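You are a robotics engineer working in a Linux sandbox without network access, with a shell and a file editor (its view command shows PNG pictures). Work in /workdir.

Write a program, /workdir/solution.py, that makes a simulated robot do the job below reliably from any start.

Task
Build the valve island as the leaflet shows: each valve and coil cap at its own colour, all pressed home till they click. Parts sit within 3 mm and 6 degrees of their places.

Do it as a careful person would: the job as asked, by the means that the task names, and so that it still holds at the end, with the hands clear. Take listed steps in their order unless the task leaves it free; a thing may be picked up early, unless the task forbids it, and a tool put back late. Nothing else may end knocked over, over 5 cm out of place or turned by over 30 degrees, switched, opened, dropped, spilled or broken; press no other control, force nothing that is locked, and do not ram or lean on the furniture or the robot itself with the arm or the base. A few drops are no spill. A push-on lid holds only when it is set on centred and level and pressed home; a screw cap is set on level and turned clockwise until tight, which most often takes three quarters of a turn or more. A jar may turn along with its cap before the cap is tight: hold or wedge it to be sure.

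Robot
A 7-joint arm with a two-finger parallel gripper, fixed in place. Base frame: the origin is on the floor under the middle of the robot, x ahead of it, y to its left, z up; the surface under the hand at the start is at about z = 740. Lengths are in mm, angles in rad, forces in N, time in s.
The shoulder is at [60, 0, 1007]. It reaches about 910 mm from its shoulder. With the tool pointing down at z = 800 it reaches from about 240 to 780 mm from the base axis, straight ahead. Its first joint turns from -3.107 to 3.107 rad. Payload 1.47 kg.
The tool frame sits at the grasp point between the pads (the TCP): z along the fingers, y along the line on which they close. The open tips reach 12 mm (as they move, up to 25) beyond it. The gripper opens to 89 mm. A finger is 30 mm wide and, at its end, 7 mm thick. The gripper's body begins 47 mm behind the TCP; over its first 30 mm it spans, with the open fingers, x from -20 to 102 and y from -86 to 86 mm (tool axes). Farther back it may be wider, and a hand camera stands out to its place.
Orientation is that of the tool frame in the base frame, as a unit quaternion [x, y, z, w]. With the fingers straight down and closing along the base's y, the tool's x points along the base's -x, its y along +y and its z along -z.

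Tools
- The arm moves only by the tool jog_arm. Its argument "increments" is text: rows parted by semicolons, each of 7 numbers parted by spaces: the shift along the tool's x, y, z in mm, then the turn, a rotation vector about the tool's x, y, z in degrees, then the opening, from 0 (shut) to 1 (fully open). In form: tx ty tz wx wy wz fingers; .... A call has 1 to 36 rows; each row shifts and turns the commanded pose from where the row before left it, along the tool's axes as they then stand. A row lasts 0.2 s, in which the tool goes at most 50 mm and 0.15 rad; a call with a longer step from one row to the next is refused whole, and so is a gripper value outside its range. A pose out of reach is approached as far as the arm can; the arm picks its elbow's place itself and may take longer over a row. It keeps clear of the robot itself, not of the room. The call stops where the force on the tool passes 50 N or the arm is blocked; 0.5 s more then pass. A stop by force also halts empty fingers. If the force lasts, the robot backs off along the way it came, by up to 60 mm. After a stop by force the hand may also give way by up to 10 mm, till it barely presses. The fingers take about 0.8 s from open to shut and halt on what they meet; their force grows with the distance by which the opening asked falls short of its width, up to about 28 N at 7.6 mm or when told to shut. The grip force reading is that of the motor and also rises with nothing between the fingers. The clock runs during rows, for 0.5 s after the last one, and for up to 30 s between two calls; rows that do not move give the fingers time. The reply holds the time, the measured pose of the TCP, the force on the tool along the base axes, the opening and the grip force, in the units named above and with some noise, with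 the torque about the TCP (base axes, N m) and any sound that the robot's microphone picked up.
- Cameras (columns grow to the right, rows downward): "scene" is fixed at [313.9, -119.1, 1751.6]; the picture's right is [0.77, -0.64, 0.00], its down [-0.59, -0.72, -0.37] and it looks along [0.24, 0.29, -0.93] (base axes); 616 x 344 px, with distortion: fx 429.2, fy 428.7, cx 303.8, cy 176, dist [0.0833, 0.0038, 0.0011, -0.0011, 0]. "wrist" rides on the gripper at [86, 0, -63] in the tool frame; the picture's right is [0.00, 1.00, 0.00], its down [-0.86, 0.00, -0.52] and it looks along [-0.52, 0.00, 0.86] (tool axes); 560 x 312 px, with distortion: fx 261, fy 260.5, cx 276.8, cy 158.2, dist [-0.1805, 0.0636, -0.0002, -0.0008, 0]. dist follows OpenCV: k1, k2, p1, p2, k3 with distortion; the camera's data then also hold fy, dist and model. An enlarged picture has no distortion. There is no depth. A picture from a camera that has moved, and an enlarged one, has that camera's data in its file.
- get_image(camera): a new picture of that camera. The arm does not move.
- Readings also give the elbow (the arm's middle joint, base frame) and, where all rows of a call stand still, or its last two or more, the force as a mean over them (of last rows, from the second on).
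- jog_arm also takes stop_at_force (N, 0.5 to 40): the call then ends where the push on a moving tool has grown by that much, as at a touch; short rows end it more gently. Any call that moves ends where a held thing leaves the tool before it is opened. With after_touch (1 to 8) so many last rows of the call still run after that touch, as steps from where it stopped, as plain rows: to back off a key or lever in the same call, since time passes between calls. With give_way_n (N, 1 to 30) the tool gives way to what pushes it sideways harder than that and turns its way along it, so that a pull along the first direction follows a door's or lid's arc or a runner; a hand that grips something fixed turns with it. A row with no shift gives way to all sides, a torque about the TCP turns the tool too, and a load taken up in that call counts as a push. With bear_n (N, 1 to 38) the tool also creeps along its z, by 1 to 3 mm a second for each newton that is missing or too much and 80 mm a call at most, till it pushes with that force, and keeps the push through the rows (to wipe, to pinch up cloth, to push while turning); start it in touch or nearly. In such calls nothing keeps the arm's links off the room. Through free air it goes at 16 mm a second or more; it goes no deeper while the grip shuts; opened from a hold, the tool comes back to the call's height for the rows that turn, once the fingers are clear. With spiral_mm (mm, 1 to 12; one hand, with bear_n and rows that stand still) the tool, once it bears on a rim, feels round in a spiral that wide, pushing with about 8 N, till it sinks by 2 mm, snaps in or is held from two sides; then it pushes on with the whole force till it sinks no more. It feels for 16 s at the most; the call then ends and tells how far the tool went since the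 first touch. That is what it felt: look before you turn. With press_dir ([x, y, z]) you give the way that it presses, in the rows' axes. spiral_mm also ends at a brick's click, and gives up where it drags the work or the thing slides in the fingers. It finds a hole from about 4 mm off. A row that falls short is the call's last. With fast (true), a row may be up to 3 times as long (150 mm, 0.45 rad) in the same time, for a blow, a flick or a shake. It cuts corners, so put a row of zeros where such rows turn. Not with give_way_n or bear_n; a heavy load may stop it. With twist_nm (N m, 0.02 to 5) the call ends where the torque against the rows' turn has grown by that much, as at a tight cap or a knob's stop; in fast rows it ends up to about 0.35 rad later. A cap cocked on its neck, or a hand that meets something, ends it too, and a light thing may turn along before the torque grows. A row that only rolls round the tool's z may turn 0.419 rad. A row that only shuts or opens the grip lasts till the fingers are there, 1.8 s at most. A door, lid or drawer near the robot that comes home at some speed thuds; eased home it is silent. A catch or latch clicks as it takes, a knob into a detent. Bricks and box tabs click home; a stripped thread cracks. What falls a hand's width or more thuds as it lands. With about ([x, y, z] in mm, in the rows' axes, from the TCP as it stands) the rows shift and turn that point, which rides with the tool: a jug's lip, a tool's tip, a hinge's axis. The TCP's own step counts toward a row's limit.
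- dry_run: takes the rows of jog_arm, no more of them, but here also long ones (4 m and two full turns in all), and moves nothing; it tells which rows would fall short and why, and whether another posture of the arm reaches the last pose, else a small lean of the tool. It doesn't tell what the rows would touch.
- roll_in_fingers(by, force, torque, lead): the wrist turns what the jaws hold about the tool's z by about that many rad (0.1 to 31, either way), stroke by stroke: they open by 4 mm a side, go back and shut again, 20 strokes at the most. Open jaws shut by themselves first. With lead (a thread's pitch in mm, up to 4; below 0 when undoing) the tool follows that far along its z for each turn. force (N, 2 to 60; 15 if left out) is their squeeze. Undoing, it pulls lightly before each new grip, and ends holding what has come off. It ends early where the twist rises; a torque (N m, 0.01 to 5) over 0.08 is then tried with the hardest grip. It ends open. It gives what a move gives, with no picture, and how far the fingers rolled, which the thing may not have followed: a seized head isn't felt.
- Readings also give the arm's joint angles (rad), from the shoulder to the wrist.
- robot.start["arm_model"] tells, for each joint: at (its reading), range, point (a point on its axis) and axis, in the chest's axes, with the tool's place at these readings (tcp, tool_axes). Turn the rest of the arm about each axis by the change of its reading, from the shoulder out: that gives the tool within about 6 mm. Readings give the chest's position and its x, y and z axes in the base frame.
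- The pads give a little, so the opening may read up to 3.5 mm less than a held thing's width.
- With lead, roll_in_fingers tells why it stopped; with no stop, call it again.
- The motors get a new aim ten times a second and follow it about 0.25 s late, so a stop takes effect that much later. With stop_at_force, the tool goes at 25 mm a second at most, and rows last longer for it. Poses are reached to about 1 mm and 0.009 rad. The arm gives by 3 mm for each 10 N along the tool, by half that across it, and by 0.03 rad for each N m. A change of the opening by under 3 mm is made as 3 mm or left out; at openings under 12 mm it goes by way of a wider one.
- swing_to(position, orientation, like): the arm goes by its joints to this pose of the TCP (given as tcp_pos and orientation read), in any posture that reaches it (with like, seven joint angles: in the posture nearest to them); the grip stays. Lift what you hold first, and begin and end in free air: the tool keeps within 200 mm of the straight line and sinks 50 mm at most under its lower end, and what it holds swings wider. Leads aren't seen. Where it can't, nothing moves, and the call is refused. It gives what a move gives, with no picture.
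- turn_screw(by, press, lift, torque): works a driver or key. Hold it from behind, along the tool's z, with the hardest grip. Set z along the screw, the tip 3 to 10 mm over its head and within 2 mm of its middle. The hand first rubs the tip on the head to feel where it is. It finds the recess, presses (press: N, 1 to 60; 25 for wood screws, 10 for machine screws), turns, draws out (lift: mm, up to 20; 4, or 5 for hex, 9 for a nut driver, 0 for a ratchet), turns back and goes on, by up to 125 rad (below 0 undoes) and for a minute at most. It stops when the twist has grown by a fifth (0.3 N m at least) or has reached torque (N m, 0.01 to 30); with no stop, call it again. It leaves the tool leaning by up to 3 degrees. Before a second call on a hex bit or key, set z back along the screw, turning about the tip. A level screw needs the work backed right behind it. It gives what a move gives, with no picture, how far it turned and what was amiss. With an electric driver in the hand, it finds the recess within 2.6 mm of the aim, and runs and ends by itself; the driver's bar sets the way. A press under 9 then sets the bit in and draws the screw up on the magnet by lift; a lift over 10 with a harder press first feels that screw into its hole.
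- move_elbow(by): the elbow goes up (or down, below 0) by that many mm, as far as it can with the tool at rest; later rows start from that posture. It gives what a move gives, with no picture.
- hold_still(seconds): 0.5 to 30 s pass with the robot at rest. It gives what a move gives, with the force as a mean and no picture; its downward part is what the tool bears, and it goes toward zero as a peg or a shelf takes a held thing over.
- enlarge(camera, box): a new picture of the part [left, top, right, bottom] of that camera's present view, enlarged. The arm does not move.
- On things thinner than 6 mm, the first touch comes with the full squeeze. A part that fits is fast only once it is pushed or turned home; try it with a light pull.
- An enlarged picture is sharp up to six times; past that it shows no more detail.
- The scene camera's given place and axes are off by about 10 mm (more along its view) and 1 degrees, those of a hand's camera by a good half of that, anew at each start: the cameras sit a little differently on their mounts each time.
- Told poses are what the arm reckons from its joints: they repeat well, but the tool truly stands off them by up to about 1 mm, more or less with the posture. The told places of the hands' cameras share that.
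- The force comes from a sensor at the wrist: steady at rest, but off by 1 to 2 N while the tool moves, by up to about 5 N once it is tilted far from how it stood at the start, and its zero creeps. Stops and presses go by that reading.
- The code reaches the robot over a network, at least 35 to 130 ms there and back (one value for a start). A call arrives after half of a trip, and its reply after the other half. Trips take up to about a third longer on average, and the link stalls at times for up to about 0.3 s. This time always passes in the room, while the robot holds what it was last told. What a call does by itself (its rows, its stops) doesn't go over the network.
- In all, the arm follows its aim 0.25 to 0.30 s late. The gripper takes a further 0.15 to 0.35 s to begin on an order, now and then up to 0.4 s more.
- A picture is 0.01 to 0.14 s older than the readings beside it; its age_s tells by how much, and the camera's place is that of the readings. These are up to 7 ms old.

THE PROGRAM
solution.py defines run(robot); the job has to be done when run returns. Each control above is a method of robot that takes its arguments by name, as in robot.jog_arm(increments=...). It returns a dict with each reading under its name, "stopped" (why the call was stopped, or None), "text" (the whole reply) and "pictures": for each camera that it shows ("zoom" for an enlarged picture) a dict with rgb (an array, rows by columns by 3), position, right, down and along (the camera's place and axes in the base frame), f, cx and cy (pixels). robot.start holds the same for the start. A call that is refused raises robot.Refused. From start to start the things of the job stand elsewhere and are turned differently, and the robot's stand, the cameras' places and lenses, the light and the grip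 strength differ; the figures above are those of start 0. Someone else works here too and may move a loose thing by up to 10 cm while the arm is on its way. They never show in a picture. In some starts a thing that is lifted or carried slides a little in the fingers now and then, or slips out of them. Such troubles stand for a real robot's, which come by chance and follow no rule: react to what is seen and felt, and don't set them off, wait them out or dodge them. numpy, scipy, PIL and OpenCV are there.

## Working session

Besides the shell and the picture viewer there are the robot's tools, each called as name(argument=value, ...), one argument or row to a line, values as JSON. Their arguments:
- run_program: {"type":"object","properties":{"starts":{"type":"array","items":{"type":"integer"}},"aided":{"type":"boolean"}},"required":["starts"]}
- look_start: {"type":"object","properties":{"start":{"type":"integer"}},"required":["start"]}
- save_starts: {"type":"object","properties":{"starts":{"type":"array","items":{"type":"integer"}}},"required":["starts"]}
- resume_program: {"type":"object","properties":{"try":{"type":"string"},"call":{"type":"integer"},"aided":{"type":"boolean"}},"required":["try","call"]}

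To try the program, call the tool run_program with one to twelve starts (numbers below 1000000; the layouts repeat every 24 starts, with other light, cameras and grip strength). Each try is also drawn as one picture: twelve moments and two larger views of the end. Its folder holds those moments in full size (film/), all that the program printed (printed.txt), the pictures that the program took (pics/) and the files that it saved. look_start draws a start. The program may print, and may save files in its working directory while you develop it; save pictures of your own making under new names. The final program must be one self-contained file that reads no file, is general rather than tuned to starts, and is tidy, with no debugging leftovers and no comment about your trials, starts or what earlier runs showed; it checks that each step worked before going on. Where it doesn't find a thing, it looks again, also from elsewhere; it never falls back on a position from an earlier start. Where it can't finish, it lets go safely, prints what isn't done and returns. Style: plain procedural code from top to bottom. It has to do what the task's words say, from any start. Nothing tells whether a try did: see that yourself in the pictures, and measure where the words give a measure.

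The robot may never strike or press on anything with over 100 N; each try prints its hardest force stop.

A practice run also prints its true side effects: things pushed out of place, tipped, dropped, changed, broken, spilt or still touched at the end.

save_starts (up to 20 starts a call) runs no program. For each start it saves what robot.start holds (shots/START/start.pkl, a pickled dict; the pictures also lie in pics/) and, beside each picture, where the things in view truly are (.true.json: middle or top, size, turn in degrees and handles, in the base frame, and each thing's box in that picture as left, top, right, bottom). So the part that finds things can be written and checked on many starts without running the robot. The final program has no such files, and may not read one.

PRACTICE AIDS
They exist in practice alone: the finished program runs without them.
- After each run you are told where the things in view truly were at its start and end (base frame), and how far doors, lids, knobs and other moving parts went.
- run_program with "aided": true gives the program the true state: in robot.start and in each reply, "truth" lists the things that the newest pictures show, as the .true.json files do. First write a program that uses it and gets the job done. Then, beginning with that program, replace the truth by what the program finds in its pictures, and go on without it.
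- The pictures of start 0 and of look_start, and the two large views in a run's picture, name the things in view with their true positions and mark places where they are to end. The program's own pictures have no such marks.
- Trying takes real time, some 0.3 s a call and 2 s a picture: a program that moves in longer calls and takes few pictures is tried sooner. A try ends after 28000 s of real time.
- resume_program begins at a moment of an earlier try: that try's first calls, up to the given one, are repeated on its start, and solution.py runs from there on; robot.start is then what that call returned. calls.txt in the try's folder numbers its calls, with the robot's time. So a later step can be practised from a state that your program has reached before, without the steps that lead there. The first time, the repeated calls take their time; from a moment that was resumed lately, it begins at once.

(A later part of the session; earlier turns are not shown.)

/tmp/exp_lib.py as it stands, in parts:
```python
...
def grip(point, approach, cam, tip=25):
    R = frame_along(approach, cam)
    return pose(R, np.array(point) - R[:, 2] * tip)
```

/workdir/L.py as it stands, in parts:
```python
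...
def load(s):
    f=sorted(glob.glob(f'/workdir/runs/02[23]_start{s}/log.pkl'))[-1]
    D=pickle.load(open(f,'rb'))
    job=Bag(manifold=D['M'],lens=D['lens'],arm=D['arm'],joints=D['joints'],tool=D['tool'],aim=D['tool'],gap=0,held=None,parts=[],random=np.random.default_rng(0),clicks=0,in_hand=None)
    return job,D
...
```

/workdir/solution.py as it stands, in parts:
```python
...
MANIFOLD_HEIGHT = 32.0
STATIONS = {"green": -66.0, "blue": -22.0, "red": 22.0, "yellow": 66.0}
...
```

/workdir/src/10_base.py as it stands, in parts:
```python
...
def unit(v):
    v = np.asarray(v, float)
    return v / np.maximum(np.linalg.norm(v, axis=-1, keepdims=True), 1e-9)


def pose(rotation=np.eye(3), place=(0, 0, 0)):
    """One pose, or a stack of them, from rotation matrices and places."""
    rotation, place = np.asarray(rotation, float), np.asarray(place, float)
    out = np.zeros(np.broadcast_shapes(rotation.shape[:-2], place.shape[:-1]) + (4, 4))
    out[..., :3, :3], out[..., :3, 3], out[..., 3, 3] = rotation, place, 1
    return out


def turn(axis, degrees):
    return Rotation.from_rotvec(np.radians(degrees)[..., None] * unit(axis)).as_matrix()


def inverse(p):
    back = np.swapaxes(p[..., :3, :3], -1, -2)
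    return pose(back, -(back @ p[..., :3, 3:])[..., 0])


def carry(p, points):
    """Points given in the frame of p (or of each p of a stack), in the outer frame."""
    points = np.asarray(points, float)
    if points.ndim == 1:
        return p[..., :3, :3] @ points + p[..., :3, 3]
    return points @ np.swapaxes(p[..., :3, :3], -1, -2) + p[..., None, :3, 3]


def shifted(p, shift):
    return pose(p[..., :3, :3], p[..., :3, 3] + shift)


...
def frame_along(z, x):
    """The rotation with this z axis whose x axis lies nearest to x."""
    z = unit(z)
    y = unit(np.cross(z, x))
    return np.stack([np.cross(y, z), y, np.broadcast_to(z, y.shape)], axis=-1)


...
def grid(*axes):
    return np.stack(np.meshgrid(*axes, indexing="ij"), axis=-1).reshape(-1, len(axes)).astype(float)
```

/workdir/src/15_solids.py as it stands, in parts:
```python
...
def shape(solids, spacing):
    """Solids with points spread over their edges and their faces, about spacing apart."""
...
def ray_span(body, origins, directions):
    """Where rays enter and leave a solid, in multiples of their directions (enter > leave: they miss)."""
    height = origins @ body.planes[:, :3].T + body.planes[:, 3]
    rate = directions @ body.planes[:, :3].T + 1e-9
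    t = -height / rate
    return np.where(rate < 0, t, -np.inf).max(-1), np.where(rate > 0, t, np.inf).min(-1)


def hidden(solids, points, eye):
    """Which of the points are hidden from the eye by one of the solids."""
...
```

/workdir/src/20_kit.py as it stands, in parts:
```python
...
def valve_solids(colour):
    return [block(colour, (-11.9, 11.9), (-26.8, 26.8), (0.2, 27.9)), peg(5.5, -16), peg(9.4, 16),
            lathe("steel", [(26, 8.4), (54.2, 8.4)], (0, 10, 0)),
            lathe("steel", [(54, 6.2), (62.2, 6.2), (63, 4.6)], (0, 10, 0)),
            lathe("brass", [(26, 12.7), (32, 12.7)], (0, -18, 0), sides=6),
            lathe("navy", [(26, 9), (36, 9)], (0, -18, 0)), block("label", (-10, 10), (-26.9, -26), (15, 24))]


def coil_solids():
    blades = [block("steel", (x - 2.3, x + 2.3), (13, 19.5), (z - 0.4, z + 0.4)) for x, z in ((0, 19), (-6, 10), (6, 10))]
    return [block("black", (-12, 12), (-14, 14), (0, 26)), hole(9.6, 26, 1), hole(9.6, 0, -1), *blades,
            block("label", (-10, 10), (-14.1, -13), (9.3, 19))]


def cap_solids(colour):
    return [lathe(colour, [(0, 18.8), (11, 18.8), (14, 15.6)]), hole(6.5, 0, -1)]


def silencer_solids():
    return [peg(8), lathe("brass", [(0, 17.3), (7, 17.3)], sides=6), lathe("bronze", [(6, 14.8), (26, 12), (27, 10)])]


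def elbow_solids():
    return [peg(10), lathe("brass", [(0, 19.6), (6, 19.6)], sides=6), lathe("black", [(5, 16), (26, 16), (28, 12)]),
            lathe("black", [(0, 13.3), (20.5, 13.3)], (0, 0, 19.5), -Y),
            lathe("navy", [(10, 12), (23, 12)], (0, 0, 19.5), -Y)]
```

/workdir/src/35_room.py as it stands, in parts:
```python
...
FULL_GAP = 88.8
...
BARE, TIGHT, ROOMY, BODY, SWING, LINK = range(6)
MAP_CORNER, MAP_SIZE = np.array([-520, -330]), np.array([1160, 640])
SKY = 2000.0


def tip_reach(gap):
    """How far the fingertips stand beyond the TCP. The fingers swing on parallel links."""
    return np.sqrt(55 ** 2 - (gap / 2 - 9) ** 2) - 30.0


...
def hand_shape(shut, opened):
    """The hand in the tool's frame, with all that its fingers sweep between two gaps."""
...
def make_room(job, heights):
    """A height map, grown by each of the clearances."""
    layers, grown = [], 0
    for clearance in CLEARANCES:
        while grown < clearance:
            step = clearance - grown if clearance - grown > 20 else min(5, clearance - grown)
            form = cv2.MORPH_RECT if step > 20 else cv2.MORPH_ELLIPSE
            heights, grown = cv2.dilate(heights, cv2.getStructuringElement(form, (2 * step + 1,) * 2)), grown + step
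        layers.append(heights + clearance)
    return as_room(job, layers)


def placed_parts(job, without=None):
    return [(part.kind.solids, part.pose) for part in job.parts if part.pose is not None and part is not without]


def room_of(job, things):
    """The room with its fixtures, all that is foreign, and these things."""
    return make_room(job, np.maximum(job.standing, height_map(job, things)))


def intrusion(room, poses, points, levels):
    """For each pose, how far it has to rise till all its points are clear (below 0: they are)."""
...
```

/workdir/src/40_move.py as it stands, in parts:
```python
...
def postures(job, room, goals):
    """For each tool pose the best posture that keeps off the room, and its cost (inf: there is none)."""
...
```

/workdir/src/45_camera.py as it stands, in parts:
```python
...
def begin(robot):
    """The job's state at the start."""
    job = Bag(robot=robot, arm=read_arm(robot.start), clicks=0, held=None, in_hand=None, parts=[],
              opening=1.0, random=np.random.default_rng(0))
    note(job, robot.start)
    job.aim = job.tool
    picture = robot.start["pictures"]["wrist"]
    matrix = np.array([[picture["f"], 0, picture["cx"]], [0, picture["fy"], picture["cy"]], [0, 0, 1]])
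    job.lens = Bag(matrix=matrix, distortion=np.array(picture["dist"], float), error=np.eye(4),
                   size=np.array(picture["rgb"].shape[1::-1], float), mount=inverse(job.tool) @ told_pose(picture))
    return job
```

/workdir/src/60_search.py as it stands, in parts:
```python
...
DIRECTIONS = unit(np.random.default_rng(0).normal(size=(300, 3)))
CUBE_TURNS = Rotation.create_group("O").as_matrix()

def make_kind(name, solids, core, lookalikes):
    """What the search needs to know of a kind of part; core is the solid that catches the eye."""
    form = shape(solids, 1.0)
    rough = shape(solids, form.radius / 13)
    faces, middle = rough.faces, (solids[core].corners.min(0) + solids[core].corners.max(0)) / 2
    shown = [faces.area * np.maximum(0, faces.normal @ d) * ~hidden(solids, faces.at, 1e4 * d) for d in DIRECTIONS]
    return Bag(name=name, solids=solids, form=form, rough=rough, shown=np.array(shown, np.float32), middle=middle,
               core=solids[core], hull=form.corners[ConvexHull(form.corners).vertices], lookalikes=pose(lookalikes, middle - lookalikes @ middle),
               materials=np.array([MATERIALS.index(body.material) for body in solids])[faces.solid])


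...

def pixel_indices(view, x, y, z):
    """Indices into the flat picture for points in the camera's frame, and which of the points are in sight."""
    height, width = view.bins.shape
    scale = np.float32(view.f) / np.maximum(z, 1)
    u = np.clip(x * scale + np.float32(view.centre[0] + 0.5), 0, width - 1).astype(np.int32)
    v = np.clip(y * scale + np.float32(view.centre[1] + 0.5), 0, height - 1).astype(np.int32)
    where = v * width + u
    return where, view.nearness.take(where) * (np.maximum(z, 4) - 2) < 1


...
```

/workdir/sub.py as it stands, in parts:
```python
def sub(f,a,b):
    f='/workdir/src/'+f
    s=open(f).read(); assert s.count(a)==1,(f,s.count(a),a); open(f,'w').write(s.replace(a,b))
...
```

View /workdir/v/a.png

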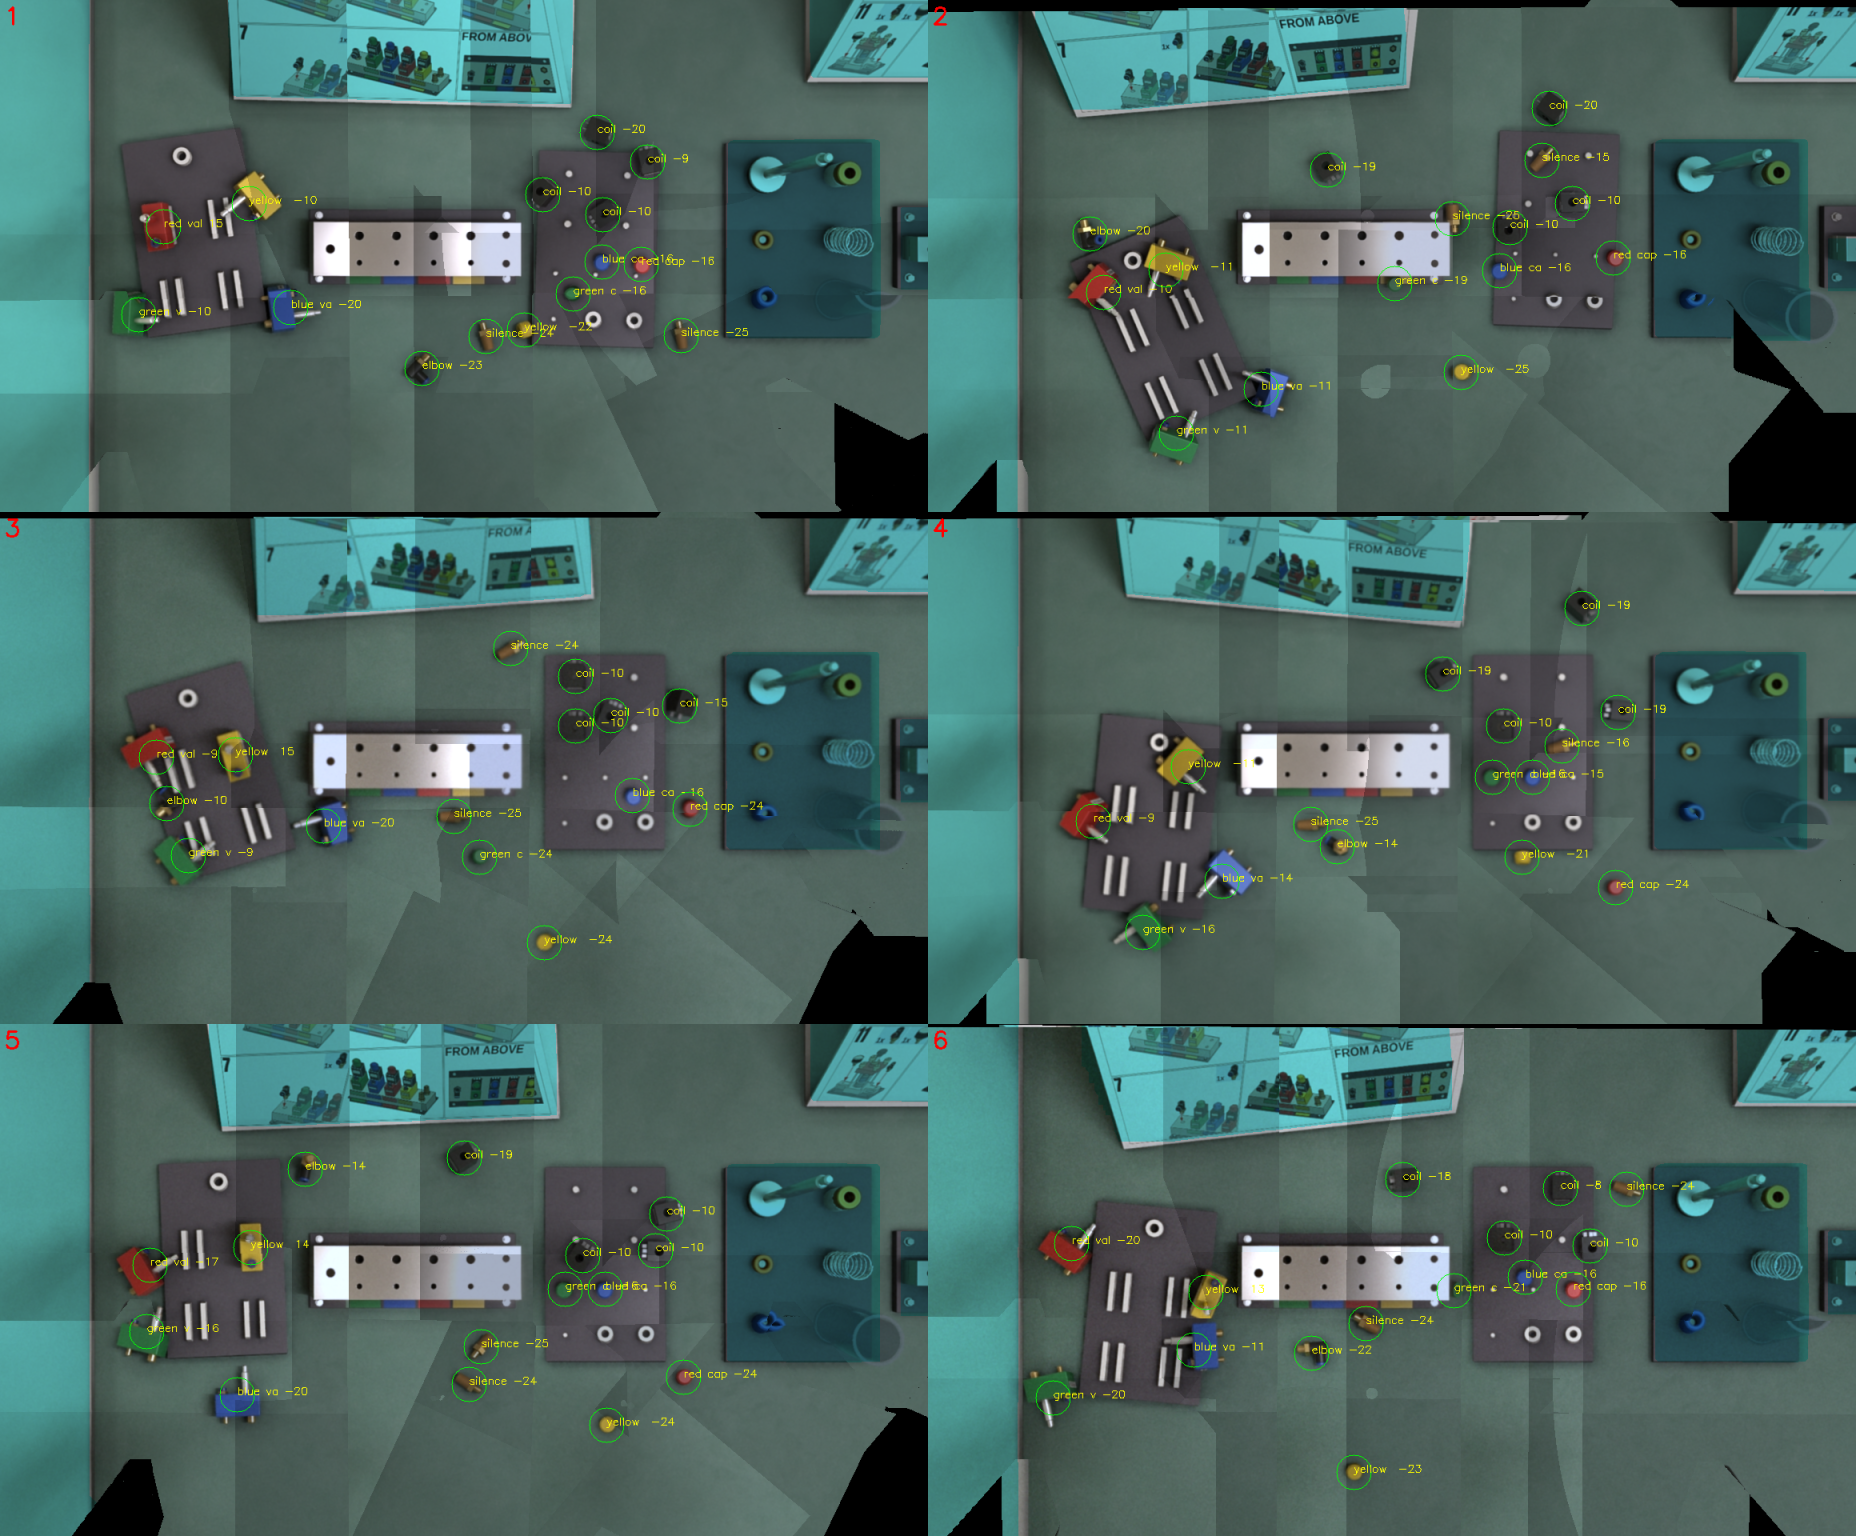

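```bash
cd /workdir && cat sub.py && cat par.sh && cat > src/70_plan.py <<'E'


# ---------------------------------------------------------------- ways to grip a part

def make_grips(kind):
    """Tool poses in a part's frame at which both pads lie well on it, with the cost of an unsure hold."""
    step, found = (4 if kind.form.radius > 30 else 2), []
    for axis in kind.closing_axes:
        plane = frame_along(axis, np.roll(axis, 1))
        cells = grid(range(-70, 71), range(-70, 71), [0]) @ plane.T
        enter, leave = np.swapaxes([ray_span(body, cells, axis) for body in kind.solids], 0, 1)
        low, high = np.where(enter < leave, enter, np.inf).min(0), np.where(enter < leave, leave, -np.inf).max(0)
        cells, low, high = cells[low < high], low[low < high], high[low < high]
        for angle in range(0, 360 // len(kind.twins) if axis[2] else 360, 15):
            forward = turn(axis, angle) @ plane[:, 0]
            rotation = frame_along(forward, np.cross(axis, forward))
            x, _, z = (cells @ rotation).T
            sides = np.arange(-48, 49, step) + kind.middle @ rotation[:, 0]
            tips = np.arange(z.min() + 3, min(z.min() + 62, z.max() + 6), step)
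            side, tip = grid(sides[(sides > x.min() - 12) & (sides < x.max() + 12)], tips).T
            inset = np.minimum(15 - np.abs(x - side[:, None]), tip[:, None] - z)
            top, bottom = np.where(inset > -1.5, high, -99).max(1), np.where(inset > -1.5, low, 99).min(1)
            patch = (inset > 0.5) & (tip[:, None] - z < 36) & (high > top[:, None] - 0.6) & (low < bottom[:, None] + 0.6)
            k = np.flatnonzero((patch.sum(1) >= 10) & (top - bottom > 11) & (top - bottom < 60))
            shares, width = patch[k] / patch[k].sum(1, keepdims=True), (top - bottom)[k]
            centre = shares @ cells
            spread = np.sqrt(shares @ (cells ** 2).sum(1) - (centre ** 2).sum(1))
            lever = np.linalg.norm(np.cross(centre - kind.middle, axis), axis=1)
            places = np.c_[side[k], (top + bottom)[k] / 2, tip[k] - tip_reach(width)] @ rotation.T
            found.append((pose(rotation, places), width, np.full(len(k), len(found)), (4 + 0.25 * lever) / spread,
                          0.3 * np.linalg.norm(centre[:, :2], axis=1) / spread))
    tool, width, family, hold_cost, press_cost = map(np.concatenate, zip(*found))
    return Bag(tool=tool, width=width, family=family, hold_cost=hold_cost, press_cost=press_cost)


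def openings_for(kind, placed, tools, widths):
    """How far the fingers have to be open to pass a part on their way straight down to these tool poses."""
    points = np.concatenate([kind.form.corners[::2], kind.rough.faces.at[::2]])
    points = (carry(placed, points) - np.array([0, 5, 11, 19, 30])[:, None, None] * Z).reshape(-1, 3)
    x, y, z = np.swapaxes(inverse(tools)[:, :3], 0, 1).astype(np.float32) @ np.c_[points, np.ones(len(points))].T.astype(np.float32)
    between = (np.abs(x) < 16.5) & (z < tip_reach(widths)[:, None] + 1.5)
    return np.maximum(widths, 2 * (np.abs(y) * between).max(1)) + 7


def crowding(room, tools, shut, opened):
    """The cost of bringing the hand this close to the things around it (inf: it would touch them)."""
    hand, costs = hand_shape(shut, opened), np.full(len(tools), np.inf)
    k = np.flatnonzero(intrusion(room, tools, hand.points[::9], hand.levels[::9]) < 0)
    k = k[intrusion(room, tools[k], hand.points, hand.levels) < 0]
    costs[k] = 0.15 * np.clip(intrusion(room, tools[k], hand.points[hand.levels == TIGHT], ROOMY), 0, 8)
    return costs


def grip_options(job, room, kind, grips, placed):
    """For each grip on a part at a pose: its cost (inf: impossible), the part's best twin pose and the opening."""
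    twins = placed @ kind.twins
    tools = (twins[:, None] @ grips.tool).reshape(-1, 4, 4)
    widths, families = np.tile(grips.width, len(twins)), (grips.family + 1000 * np.arange(len(twins))[:, None]).ravel()
    lean, roll = np.degrees(np.arccos(-tools[:, 2, 2].clip(-1, 1))), np.degrees(np.arcsin(np.abs(tools[:, 2, 1]).clip(0, 1)))
    costs, openings = np.full(len(tools), np.inf), np.zeros(len(tools))
    k = np.flatnonzero((lean < 64) & (roll < 45))
    k = k[intrusion(room, tools[k], grid((-14, 14), (0,), (20,)), BARE) < 30]
    openings[k] = np.ceil(openings_for(kind, placed, tools[k], widths[k]) / 2) * 2
    k = k[openings[k] < FULL_GAP]
    gaps = np.c_[widths[k] // 3 * 3, openings[k]]
    for gap in np.unique(gaps, axis=0):
        same = k[(gaps == gap).all(1)]
        costs[same] = crowding(room, tools[same], *gap) + (lean[same] / 55) ** 2 + (roll[same] / 25) ** 2
    for failed in job.failures:
        costs += 2 * np.exp(-(((tools - failed)[:, :3] * [3, 3, 3, 0.06]) ** 2).sum((1, 2)))
    k = np.argsort(costs)[:np.isfinite(costs).sum()]
    _, first, family = np.unique(families[k], return_index=True, return_inverse=True)
    if len(k):
        low_and_high = np.concatenate([tools[k[first]], shifted(tools[k[first]], 90 * Z)])
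        costs[k] += postures(job, room, low_and_high)[1].reshape(2, -1).max(0)[family]
    costs = costs.reshape(len(twins), -1)
    best = costs.argmin(0)
    return Bag(cost=costs.min(0), pose=twins[best], opening=openings.reshape(costs.shape)[best, np.arange(len(best))])


# ---------------------------------------------------------------- planning the way to the seat

def free_spot(job, room):
    """A pose on the table in front of the manifold, far from all things."""
    free = ndimage.distance_transform_edt(room.layers[BARE][::4, ::4] < 1 - MANIFOLD_HEIGHT) * 4
    x, y = np.indices(free.shape) * 4 + MAP_CORNER[:, None, None]
    merit = np.where(y > -230, np.minimum(free, 110) - 0.1 * np.hypot(x, y + 170), -np.inf)
    return job.manifold @ pose(place=(x.flat[merit.argmax()], y.flat[merit.argmax()], -MANIFOLD_HEIGHT))


def lying_on(spot, kind, down, drop):
    """A part's pose over a spot, with a direction of its own pointing down."""
    rotation = frame_along(-down, np.eye(3)[np.abs(down).argmin()]).T
    return spot @ pose(rotation, -rotation @ kind.middle * [1, 1, 0] + Z * (drop + (kind.hull @ unit(down)).max()))


def stopovers(job, room, kind):
    """The ways to set a part down on the table, with the options for letting go and for taking it up again."""
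    stops, centre = [], free_spot(job, room)
    for spot in centre @ pose(turn(Z, np.arange(0, 360, 90))):
        for down, risk, releases in kind.rests:
            take = grip_options(job, room, kind, kind.grips, lying_on(spot, kind, down, 0))
            stops.append(Bag(put=take, take=take, risk=risk))
            for tilted in releases:
                put = grip_options(job, room, kind, kind.grips, lying_on(spot, kind, tilted, 2.5))
                stops.append(Bag(put=put, take=take, risk=risk + 0.7))
    return stops


def plan_move(job, part, to_seat=True):
    """The next transfer on a part's cheapest way to its seat: straight there, or to the table for another grip."""
    kind, grips = part.kind, part.kind.grips
    room = room_of(job, placed_parts(job, without=part))
    take = grip_options(job, room, kind, grips, part.pose)
    seat = grip_options(job, room, kind, grips, part.seat)
    if np.isinf(take.cost.min()):
        return None
    finish = seat.cost + grips.press_cost + grips.hold_cost
    ways, targets = [finish if to_seat else np.full(len(finish), np.inf)], [seat]
    if (take.cost + ways[0]).min() > finish.min() + 4.5:
        stops, onward = stopovers(job, room, kind), finish
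        for _ in range(4):
            rests = [min((stop.take.cost + onward).min(), np.inf if to_seat else 50) for stop in stops]
            via = [stop.put.cost + grips.hold_cost + 2 + stop.risk + rest for stop, rest in zip(stops, rests)]
            onward = np.min([finish, *via], axis=0)
        ways, targets = ways + via, targets + [stop.put for stop in stops]
    totals = take.cost + np.array(ways)
    way, k = np.unravel_index(totals.argmin(), totals.shape)
    if np.isinf(totals.min()):
        return None
    return Bag(cost=totals.min(), start=take.pose[k], opening=take.opening[k], grip=grips.tool[k], width=grips.width[k],
               target=targets[way].pose[k], to_seat=way == 0)
E
python3 - <<'E'
from sub import *
between('src/60_search.py','def make_kind(','def pixel_indices','''def make_kind(name, solids, core, lookalikes, **handling):
    """A kind of part. Its core is the solid that catches the eye; turned by a lookalike, it looks much the same."""
    form = shape(solids, 1.0)
    rough = shape(solids, form.radius / 13)
    faces, middle = rough.faces, (solids[core].corners.min(0) + solids[core].corners.max(0)) / 2
    shown = [faces.area * np.maximum(0, faces.normal @ d) * ~hidden(solids, faces.at, 1e4 * d) for d in DIRECTIONS]
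    kind = Bag(name=name, solids=solids, form=form, rough=rough, shown=np.array(shown, np.float32), middle=middle,
               core=solids[core], hull=form.corners[ConvexHull(form.corners).vertices],
               lookalikes=pose(lookalikes, middle - lookalikes @ middle), **handling,
               materials=np.array([MATERIALS.index(body.material) for body in solids])[faces.solid])
    kind.grips = make_grips(kind)
    return kind


def make_kinds():
    """Twins are turns that change nothing. A rest is the direction that points down when the part lies still on the
    table, the risk that it topples, and the directions from which it falls into that rest."""
    def twins(count):
        return pose(turn(Z, np.arange(count) * 360 / count))

    def tipped(degrees, toward):
        return toward * np.sin(np.radians(degrees)) - Z * np.cos(np.radians(degrees))

    every_way = [X, -X, Y, -Y, Z, -Z]
    rolls = np.concatenate([turn(X, flip) @ turn(Z, np.arange(0, 60, 15)) for flip in (0, 180)])
    tumbles = np.concatenate([turn(X, np.arange(0, 360, 90)), turn(Y, np.array([90, 270]))])
    kinds = [make_kind("coil", coil_solids(), 0, CUBE_TURNS, closing_axes=every_way, twins=twins(1), lead=35,
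                       rests=[(down, 0, []) for down in (-Z, X, -X, -Y)]),
             make_kind("elbow", elbow_solids(), 2, CUBE_TURNS, closing_axes=every_way, twins=twins(1), lead=9,
                       rests=[(-Z, 2, [])] + [(tipped(93, side), 0, [tipped(115, side)]) for side in (X, -X)]),
             make_kind("silencer", silencer_solids(), 2, rolls, closing_axes=[X, Y, Z, -Z], twins=twins(6), lead=9,
                       rests=[(-Z, 1.5, []), (tipped(94, X), 0, [])])]
    for colour in STATIONS:
        kinds += [make_kind(f"{colour} valve", valve_solids(colour), 0, CUBE_TURNS, closing_axes=every_way,
                            twins=twins(1), lead=9, rests=[(-Z, 1.5, [])] + [(down, 0, []) for down in every_way[:4]]),
                  make_kind(f"{colour} cap", cap_solids(colour), 0, tumbles, closing_axes=[X, Z, -Z], twins=twins(12),
                            lead=9, rests=[(-Z, 0, [tipped(30, Y)]), (Y, 0.5, [tipped(105, Y)])])]
    return {kind.name: kind for kind in kinds}


''')
sub('src/35_room.py','''        layers.append(heights + clearance)
''','''        layers.append(heights + clearance)
    layers[SWING] = np.maximum(layers[SWING], SWING_FLOOR)
''')
sub('src/35_room.py','SKY = 2000.0\n','SKY = 2000.0\nSWING_FLOOR = 60.0\n')
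sub('src/45_camera.py','held=None, in_hand=None, parts=[],','held=None, in_hand=None, parts=[], failures=[],')
E
cat > plan_test.py <<'E'
from L import *
t0=time.time(); K=make_kinds(); 
if sys.argv[1]=='0': print('kinds',round(time.time()-t0,1),{n:len(k.grips.width) for n,k in K.items()})
def seats():
    S=[(x,0,0) for x in STATIONS.values()]+[(x,10,28) for x in STATIONS.values()]+[(-112,0,0),(108,-17,0),(108,17,0)]+[(x,10,54) for x in STATIONS.values()]
    return S
def setup(s):
    job,D=load(s); F=pickle.load(open(f'fits/{s}.pkl','rb'))
    job.standing,job.ground,job.fixtures,job.foreign=F['standing'],F['ground'],F['fixtures'],F['foreign']; job.failures=[]
    job.parts=[Bag(kind=K[p.name],pose=p.pose,seat=job.manifold@pose(place=q)) for p,q in zip(F['parts'],seats())]
    for p,f in zip(job.parts,F['parts']):
        if 'cap' in p.kind.name:
            z=Z if f.truth['tilt']==0 else (-Z if f.truth['tilt']==180 else p.pose[:3,2]); R=frame_along(z,np.cross(Z,z)+1e-6*X); p.pose=pose(R,np.array(f.truth['centre'])-R@[0,0,7])
    return job
def lean(T): return round(float(np.degrees(np.arccos(-T[2,2].clip(-1,1)))))
if __name__=='__main__':
  for s in map(int,sys.argv[1:]):
    job=setup(s); out=[]; t0=time.time()
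    for i in [0,1,2,3,4,5,6,7,11,12,13,14,9,10,8]:
        p=job.parts[i]; txt=p.kind.name.split()[-1][:3]+':'
        for n in range(5):
            m=plan_move(job,p)
            if m is None: txt+='NONE!!'; break
            txt+=(f'{m.cost:.0f}' if n==0 else '')+f'({"xyz"[np.abs(m.grip[:3,1]).argmax()]}{lean(m.start@m.grip)}/{lean(m.target@m.grip)})'
            if m.to_seat: break
            down=-m.target[2,:3]; r=max(p.kind.rests,key=lambda r:max((inverse(t)[:3,:3]@unit(r[0]))@down for t in p.kind.twins))
            d=max((inverse(t)[:3,:3]@unit(r[0]) for t in p.kind.twins),key=lambda d:d@down)
            R=Rotation.align_vectors([-Z],[m.target[:3,:3]@d])[0].as_matrix()@m.target[:3,:3]
            p.pose=pose(R,np.r_[m.target[:2,3],job.manifold[2,3]-32+(p.kind.hull@d).max()]); txt+='>'+str(round(np.degrees(np.arccos(R[2,2].clip(-1,1)))))
        p.pose=p.seat; out.append(txt)
    print(s,' '.join(out),f'{time.time()-t0:.0f}s',flush=True)
E
python3 plan_test.py 0 1
```

```text
def sub(f,a,b):
    f='/workdir/src/'+f
    s=open(f).read(); assert s.count(a)==1,(f,s.count(a),a); open(f,'w').write(s.replace(a,b))
def between(f,a,b,new):
    f='/workdir/src/'+f
    s=open(f).read(); i=s.index(a); j=s.index(b,i+1) if b else len(s); open(f,'w').write(s[:i]+new+s[j:])
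#!/bin/bash
# par.sh script args... : splits args over two processes
f=$1; shift; a=(); b=(); i=0
for x in "$@"; do if ((i%2)); then b+=($x); else a+=($x); fi; i=$((i+1)); done
export OMP_NUM_THREADS=1 OPENBLAS_NUM_THREADS=1
python3 $f "${a[@]}" > /tmp/pa.txt 2>&1 & python3 $f "${b[@]}" > /tmp/pb.txt 2>&1; wait; cat /tmp/pa.txt /tmp/pb.txtTraceback (most recent call last):
  File "<stdin>", line 2, in <module>
  File "/workdir/sub.py", line 6, in between
    s=open(f).read(); i=s.index(a); j=s.index(b,i+1) if b else len(s); open(f,'w').write(s[:i]+new+s[j:])
      ~~~~^^^
FileNotFoundError: [Errno 2] No such file or directory: '/workdir/src/src/60_search.py'
Traceback (most recent call last):
  File "/workdir/plan_test.py", line 3, in <module>
    if sys.argv[1]=='0': print('kinds',round(time.time()-t0,1),{n:len(k.grips.width) for n,k in K.items()})
                                                                      ^^^^^^^
AttributeError: 'types.SimpleNamespace' object has no attribute 'grips'
```

```bash
cd /workdir && python3 - <<'E'
from sub import *
between('60_search.py','def make_kind(','def pixel_indices','''def make_kind(name, solids, core, lookalikes, **handling):
    """A kind of part. Its core is the solid that catches the eye; turned by a lookalike, it looks much the same."""
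    form = shape(solids, 1.0)
    rough = shape(solids, form.radius / 13)
    faces, middle = rough.faces, (solids[core].corners.min(0) + solids[core].corners.max(0)) / 2
    shown = [faces.area * np.maximum(0, faces.normal @ d) * ~hidden(solids, faces.at, 1e4 * d) for d in DIRECTIONS]
    kind = Bag(name=name, solids=solids, form=form, rough=rough, shown=np.array(shown, np.float32), middle=middle,
               core=solids[core], hull=form.corners[ConvexHull(form.corners).vertices],
               lookalikes=pose(lookalikes, middle - lookalikes @ middle), **handling,
               materials=np.array([MATERIALS.index(body.material) for body in solids])[faces.solid])
    kind.grips = make_grips(kind)
    return kind


def make_kinds():
    """Twins are turns that change nothing. A rest is the direction that points down when the part lies still on the
    table, the risk that it topples, and the directions from which it falls into that rest."""
    def twins(count):
        return pose(turn(Z, np.arange(count) * 360 / count))

    def tipped(degrees, toward):
        return toward * np.sin(np.radians(degrees)) - Z * np.cos(np.radians(degrees))

    every_way = [X, -X, Y, -Y, Z, -Z]
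    rolls = np.concatenate([turn(X, flip) @ turn(Z, np.arange(0, 60, 15)) for flip in (0, 180)])
    tumbles = np.concatenate([turn(X, np.arange(0, 360, 90)), turn(Y, np.array([90, 270]))])
    kinds = [make_kind("coil", coil_solids(), 0, CUBE_TURNS, closing_axes=every_way, twins=twins(1), lead=35,
                       rests=[(down, 0, []) for down in (-Z, X, -X, -Y)]),
             make_kind("elbow", elbow_solids(), 2, CUBE_TURNS, closing_axes=every_way, twins=twins(1), lead=9,
                       rests=[(-Z, 2, [])] + [(tipped(93, side), 0, [tipped(115, side)]) for side in (X, -X)]),
             make_kind("silencer", silencer_solids(), 2, rolls, closing_axes=[X, Y, Z, -Z], twins=twins(6), lead=9,
                       rests=[(-Z, 1.5, []), (tipped(94, X), 0, [])])]
    for colour in STATIONS:
        kinds += [make_kind(f"{colour} valve", valve_solids(colour), 0, CUBE_TURNS, closing_axes=every_way,
                            twins=twins(1), lead=9, rests=[(-Z, 1.5, [])] + [(down, 0, []) for down in every_way[:4]]),
                  make_kind(f"{colour} cap", cap_solids(colour), 0, tumbles, closing_axes=[X, Z, -Z], twins=twins(12),
                            lead=9, rests=[(-Z, 0, [tipped(30, Y)]), (Y, 0.5, [tipped(105, Y)])])]
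    return {kind.name: kind for kind in kinds}


''')
sub('35_room.py','''        layers.append(heights + clearance)
''','''        layers.append(heights + clearance)
    layers[SWING] = np.maximum(layers[SWING], SWING_FLOOR)
''')
sub('35_room.py','SKY = 2000.0\n','SKY = 2000.0\nSWING_FLOOR = 60.0\n')
sub('45_camera.py','held=None, in_hand=None, parts=[],','held=None, in_hand=None, parts=[], failures=[],')
E
./par.sh plan_test.py 0 1
```

```text
kinds 5.7 {'coil': 56202, 'elbow': 33350, 'silencer': 12172, 'green valve': 18800, 'green cap': 4726, 'blue valve': 18800, 'blue cap': 4726, 'red valve': 18800, 'red cap': 4726, 'yellow valve': 18800, 'yellow cap': 4726}
0 val:4(y31/60) val:3(y29/60) val:1(y1/0) val:1(y1/0) coi:1(x1/0) coi:1(x0/0) coi:2(y2/0) coi:1(y1/0) cap:2(x0/0) cap:2(x0/0) cap:2(x15/15) cap:2(x0/0) sil:11(z46/16)>94(y49/45) sil:9(z16/16)>94(y49/45) elb:9(z8/3)>93(y63/30) 16s
1 val:2(y18/45) val:4(y30/60) val:3(x30/30) val:7(z28/15)>90(y45/45) coi:8(z16/15)>90(y30/60)>0(x0/0) coi:1(x1/0) coi:1(x1/0) coi:1(x1/0) cap:2(x0/0) cap:2(x0/0) cap:2(x0/0) cap:4(x57/30) sil:5(x50/45) sil:5(x51/45) elb:9(y37/60)>0(y0/0) 21s
```

```bash
cd /workdir && python3 - <<'E'
from sub import *
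sub('70_plan.py','step, found = (4 if kind.form.radius > 30 else 2), []','step, found = kind.form.radius / 9, []')
sub('70_plan.py','sides = np.arange(-48, 49, step) + kind.middle','sides = np.arange(-20, 21) * step + kind.middle')
sub('70_plan.py','patch.sum(1) >= 10','patch.sum(1) >= 16')
E
./par.sh plan_test.py $(seq 0 23) | sed 's/coi:[12](x[0-9]\/0) //g; s/cap:[12](x[0-9]\/0) //g'
```

```text
kinds 4.5 {'coil': 26287, 'elbow': 18111, 'silencer': 9294, 'green valve': 13422, 'green cap': 10043, 'blue valve': 13422, 'blue cap': 10043, 'red valve': 13422, 'red cap': 10043, 'yellow valve': 13422, 'yellow cap': 10043}
0 val:4(y31/60) val:3(y29/60) val:1(y1/0) val:1(y1/0) coi:1(x16/15) coi:2(y2/0) coi:1(y1/0) cap:2(x15/15) sil:11(z46/16)>94(y49/45) sil:10(z4/30)>94(y49/45) elb:8(z8/3)>93(y63/30) 12s
2 val:3(y37/45) val:2(y24/45) val:3(y44/45) val:4(y60/30) coi:7(z0/0)>90(y60/30) coi:1(y1/0) coi:1(y0/0) cap:2(x15/15) sil:10(z27/4)>94(y49/45) sil:10(z6/30)>94(y49/45) elb:16(z27/60)>93(y33/60)>0(y0/0) 15s
4 val:4(y39/60) val:3(y39/45) val:2(y41/30) val:4(y31/60) coi:3(y31/30) coi:4(x14/15)>0(x0/0) coi:10(y31/60)>90(y60/30) cap:2(x15/15) cap:3(x9/15) sil:10(z27/4)>94(y49/45) sil:10(z5/30)>94(y49/45) elb:NONE!! 14s
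6 val:6(z30/30)>90(y30/60) val:4(y29/60) val:6(z16/15)>90(y45/45) val:1(y2/0) coi:9(y31/60)>90(y60/30) cap:11(z12/0)>90(x60/30) sil:NONE!! sil:10(x52/45)>0(y0/0) elb:8(z16/15)>93(y63/30) 21s
8 val:6(y8/0)>90(y30/60) val:3(y35/60) val:6(y17/15)>90(y45/45) val:2(y7/60) coi:3(y15/15) coi:7(z2/0)>90(y60/30) cap:2(x15/15) sil:9(z30/4)>94(y49/45) sil:9(z5/30)>94(y49/45) elb:NONE!! 16s
10 val:6(y6/15)>90(y30/60) val:5(y1/0)>90(y30/60) val:2(y33/30) val:6(z10/15)>90(y45/45) cap:2(x15/15) sil:NONE!! sil:NONE!! elb:12(z4/3)>93(y63/30)>0(y0/0) 14s
12 val:7(y21/15)>90(y30/60) val:5(y45/60) val:2(y51/15) val:6(z4/15)>90(y45/45) coi:3(y31/30) coi:1(y1/0) cap:2(x15/15) sil:NONE!! sil:NONE!! elb:NONE!! 13s
14 val:1(x3/0) val:1(y1/0) val:1(y0/0) val:6(y1/0)>90(y45/45) coi:3(y32/30) coi:2(x15/15) coi:4(y50/30) sil:10(z6/30)>94(y49/45) sil:10(z5/30)>94(y49/45) elb:7(y8/12)>93(y63/30) 14s
16 val:2(y20/45) val:3(y47/30) val:8(y46/45)>90(y45/45) val:6(y19/0)>90(y45/45) coi:7(z2/0)>90(y60/30) coi:1(y2/0) cap:2(x6/15) sil:10(z33/4)>94(y49/45) sil:11(z59/30)>94(y49/45) elb:NONE!! 16s
18 val:3(y31/60) val:6(y1/0)>90(y30/60) val:1(y14/15) val:3(y60/30) coi:2(y15/15) coi:2(x15/15) sil:5(x51/45) sil:5(x52/45) elb:13(y25/27)>93(y63/30)>0(y0/0) 11s
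20 val:2(y40/30) val:2(y20/45) val:6(z2/0)>90(y30/60) val:6(y0/0)>90(y45/45) coi:1(x17/15) coi:2(x15/15) cap:2(x15/15) sil:NONE!! sil:10(z6/30)>94(y49/45) elb:13(y23/27)>93(y63/30)>0(y0/0) 15s
22 val:3(y44/45) val:6(y46/45) val:6(y10/15)>90(y45/45) val:3(y25/60) coi:1(y0/0) coi:2(y15/15) sil:5(x51/45) sil:10(z6/30)>94(y49/45) elb:16(z39/60)>93(y33/60)>0(y0/0) 13s
1 val:2(y33/30) val:5(y30/60) val:3(x30/30) val:6(z28/15)>90(y45/45) coi:9(z16/15)>90(y30/60)>0(x0/0) cap:4(x57/30) sil:5(x50/45) sil:5(x51/45) elb:9(y37/60)>0(y0/0) 15s
3 val:3(y39/45) val:3(y29/60) val:3(y43/45) val:1(y1/0) coi:3(y7/30) coi:1(y2/0) cap:2(x15/15) sil:11(z50/16)>94(y49/45) sil:10(z30/4)>94(y49/45) elb:14(z11/30)>93(y63/30)>0(y0/0) 12s
5 val:7(z22/30)>90(y30/60) val:3(y30/60) val:7(z35/45)>90(y45/45) val:1(y0/0) coi:1(x15/15) coi:2(y15/15) cap:2(x15/15) sil:10(z5/30)>94(y49/45) sil:10(z6/30)>94(y49/45) elb:NONE!! 14s
7 val:3(y30/60) val:3(y27/60) val:7(z22/30)>90(y45/45) val:5(y30/60) coi:2(y9/15) cap:3(x21/0) sil:5(x52/45) sil:5(x53/45) elb:NONE!! 11s
9 val:6(z7/15)>90(y30/60) val:3(y31/60) val:6(y18/30)>90(y45/45) val:1(y0/0) coi:2(y1/0) coi:2(y16/15) cap:2(x15/15) sil:NONE!! sil:5(x50/45) elb:13(y10/3)>93(y63/30)>0(y0/0) 12s
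11 val:3(y34/60) val:1(y18/30) val:7(z29/30)>90(y45/45) val:3(y45/45) coi:NONE!! coi:1(x20/0) coi:2(x15/15) sil:5(x50/45) sil:10(z31/4)>94(y49/45) elb:13(z3/15)>93(y63/30)>0(y0/0) 12s
13 val:3(y29/60) val:4(y41/60) val:1(y0/0) val:5(y2/0)>90(y45/45) coi:NONE!! coi:6(y55/45) coi:3(x18/15) cap:3(x30/30) sil:NONE!! sil:10(z5/30)>94(y49/45) elb:11(y19/60)>0(y0/0) 12s
15 val:3(y55/30) val:3(y30/60) val:3(y30/60) val:3(y53/30) coi:2(y7/15) coi:3(x31/30) sil:NONE!! sil:9(z30/4)>94(y49/45) elb:NONE!! 9s
17 val:5(y59/30) val:3(y33/45) val:8(z60/30)>90(x45/45) val:3(y45/45) coi:3(y14/15) coi:NONE!! cap:2(x15/15) sil:NONE!! sil:NONE!! elb:NONE!! 10s
19 val:6(y5/15)>90(y30/60) val:1(y6/0) val:7(z31/30)>90(y45/45) val:6(z3/0)>90(y30/60) coi:5(x31/30) coi:1(y1/0) coi:10(y31/60)>90(y60/30) sil:5(x50/45) sil:NONE!! elb:13(z9/3)>93(y63/30)>0(y0/0) 15s
21 val:2(y50/15) val:4(y34/60) val:6(z1/0)>90(y45/45) val:5(y8/0)>90(y45/45) coi:1(x19/0) coi:2(y16/15) cap:2(x13/15) sil:10(z5/30)>94(y49/45) sil:NONE!! elb:NONE!! 14s
23 val:3(y31/60) val:5(y1/0)>90(y30/60) val:3(y42/45) val:1(y31/30) coi:1(x10/0) cap:15(x15/60)>90(x15/45)>0(x0/0) sil:10(z6/30)>94(y49/45) sil:NONE!! elb:NONE!! 23s
```

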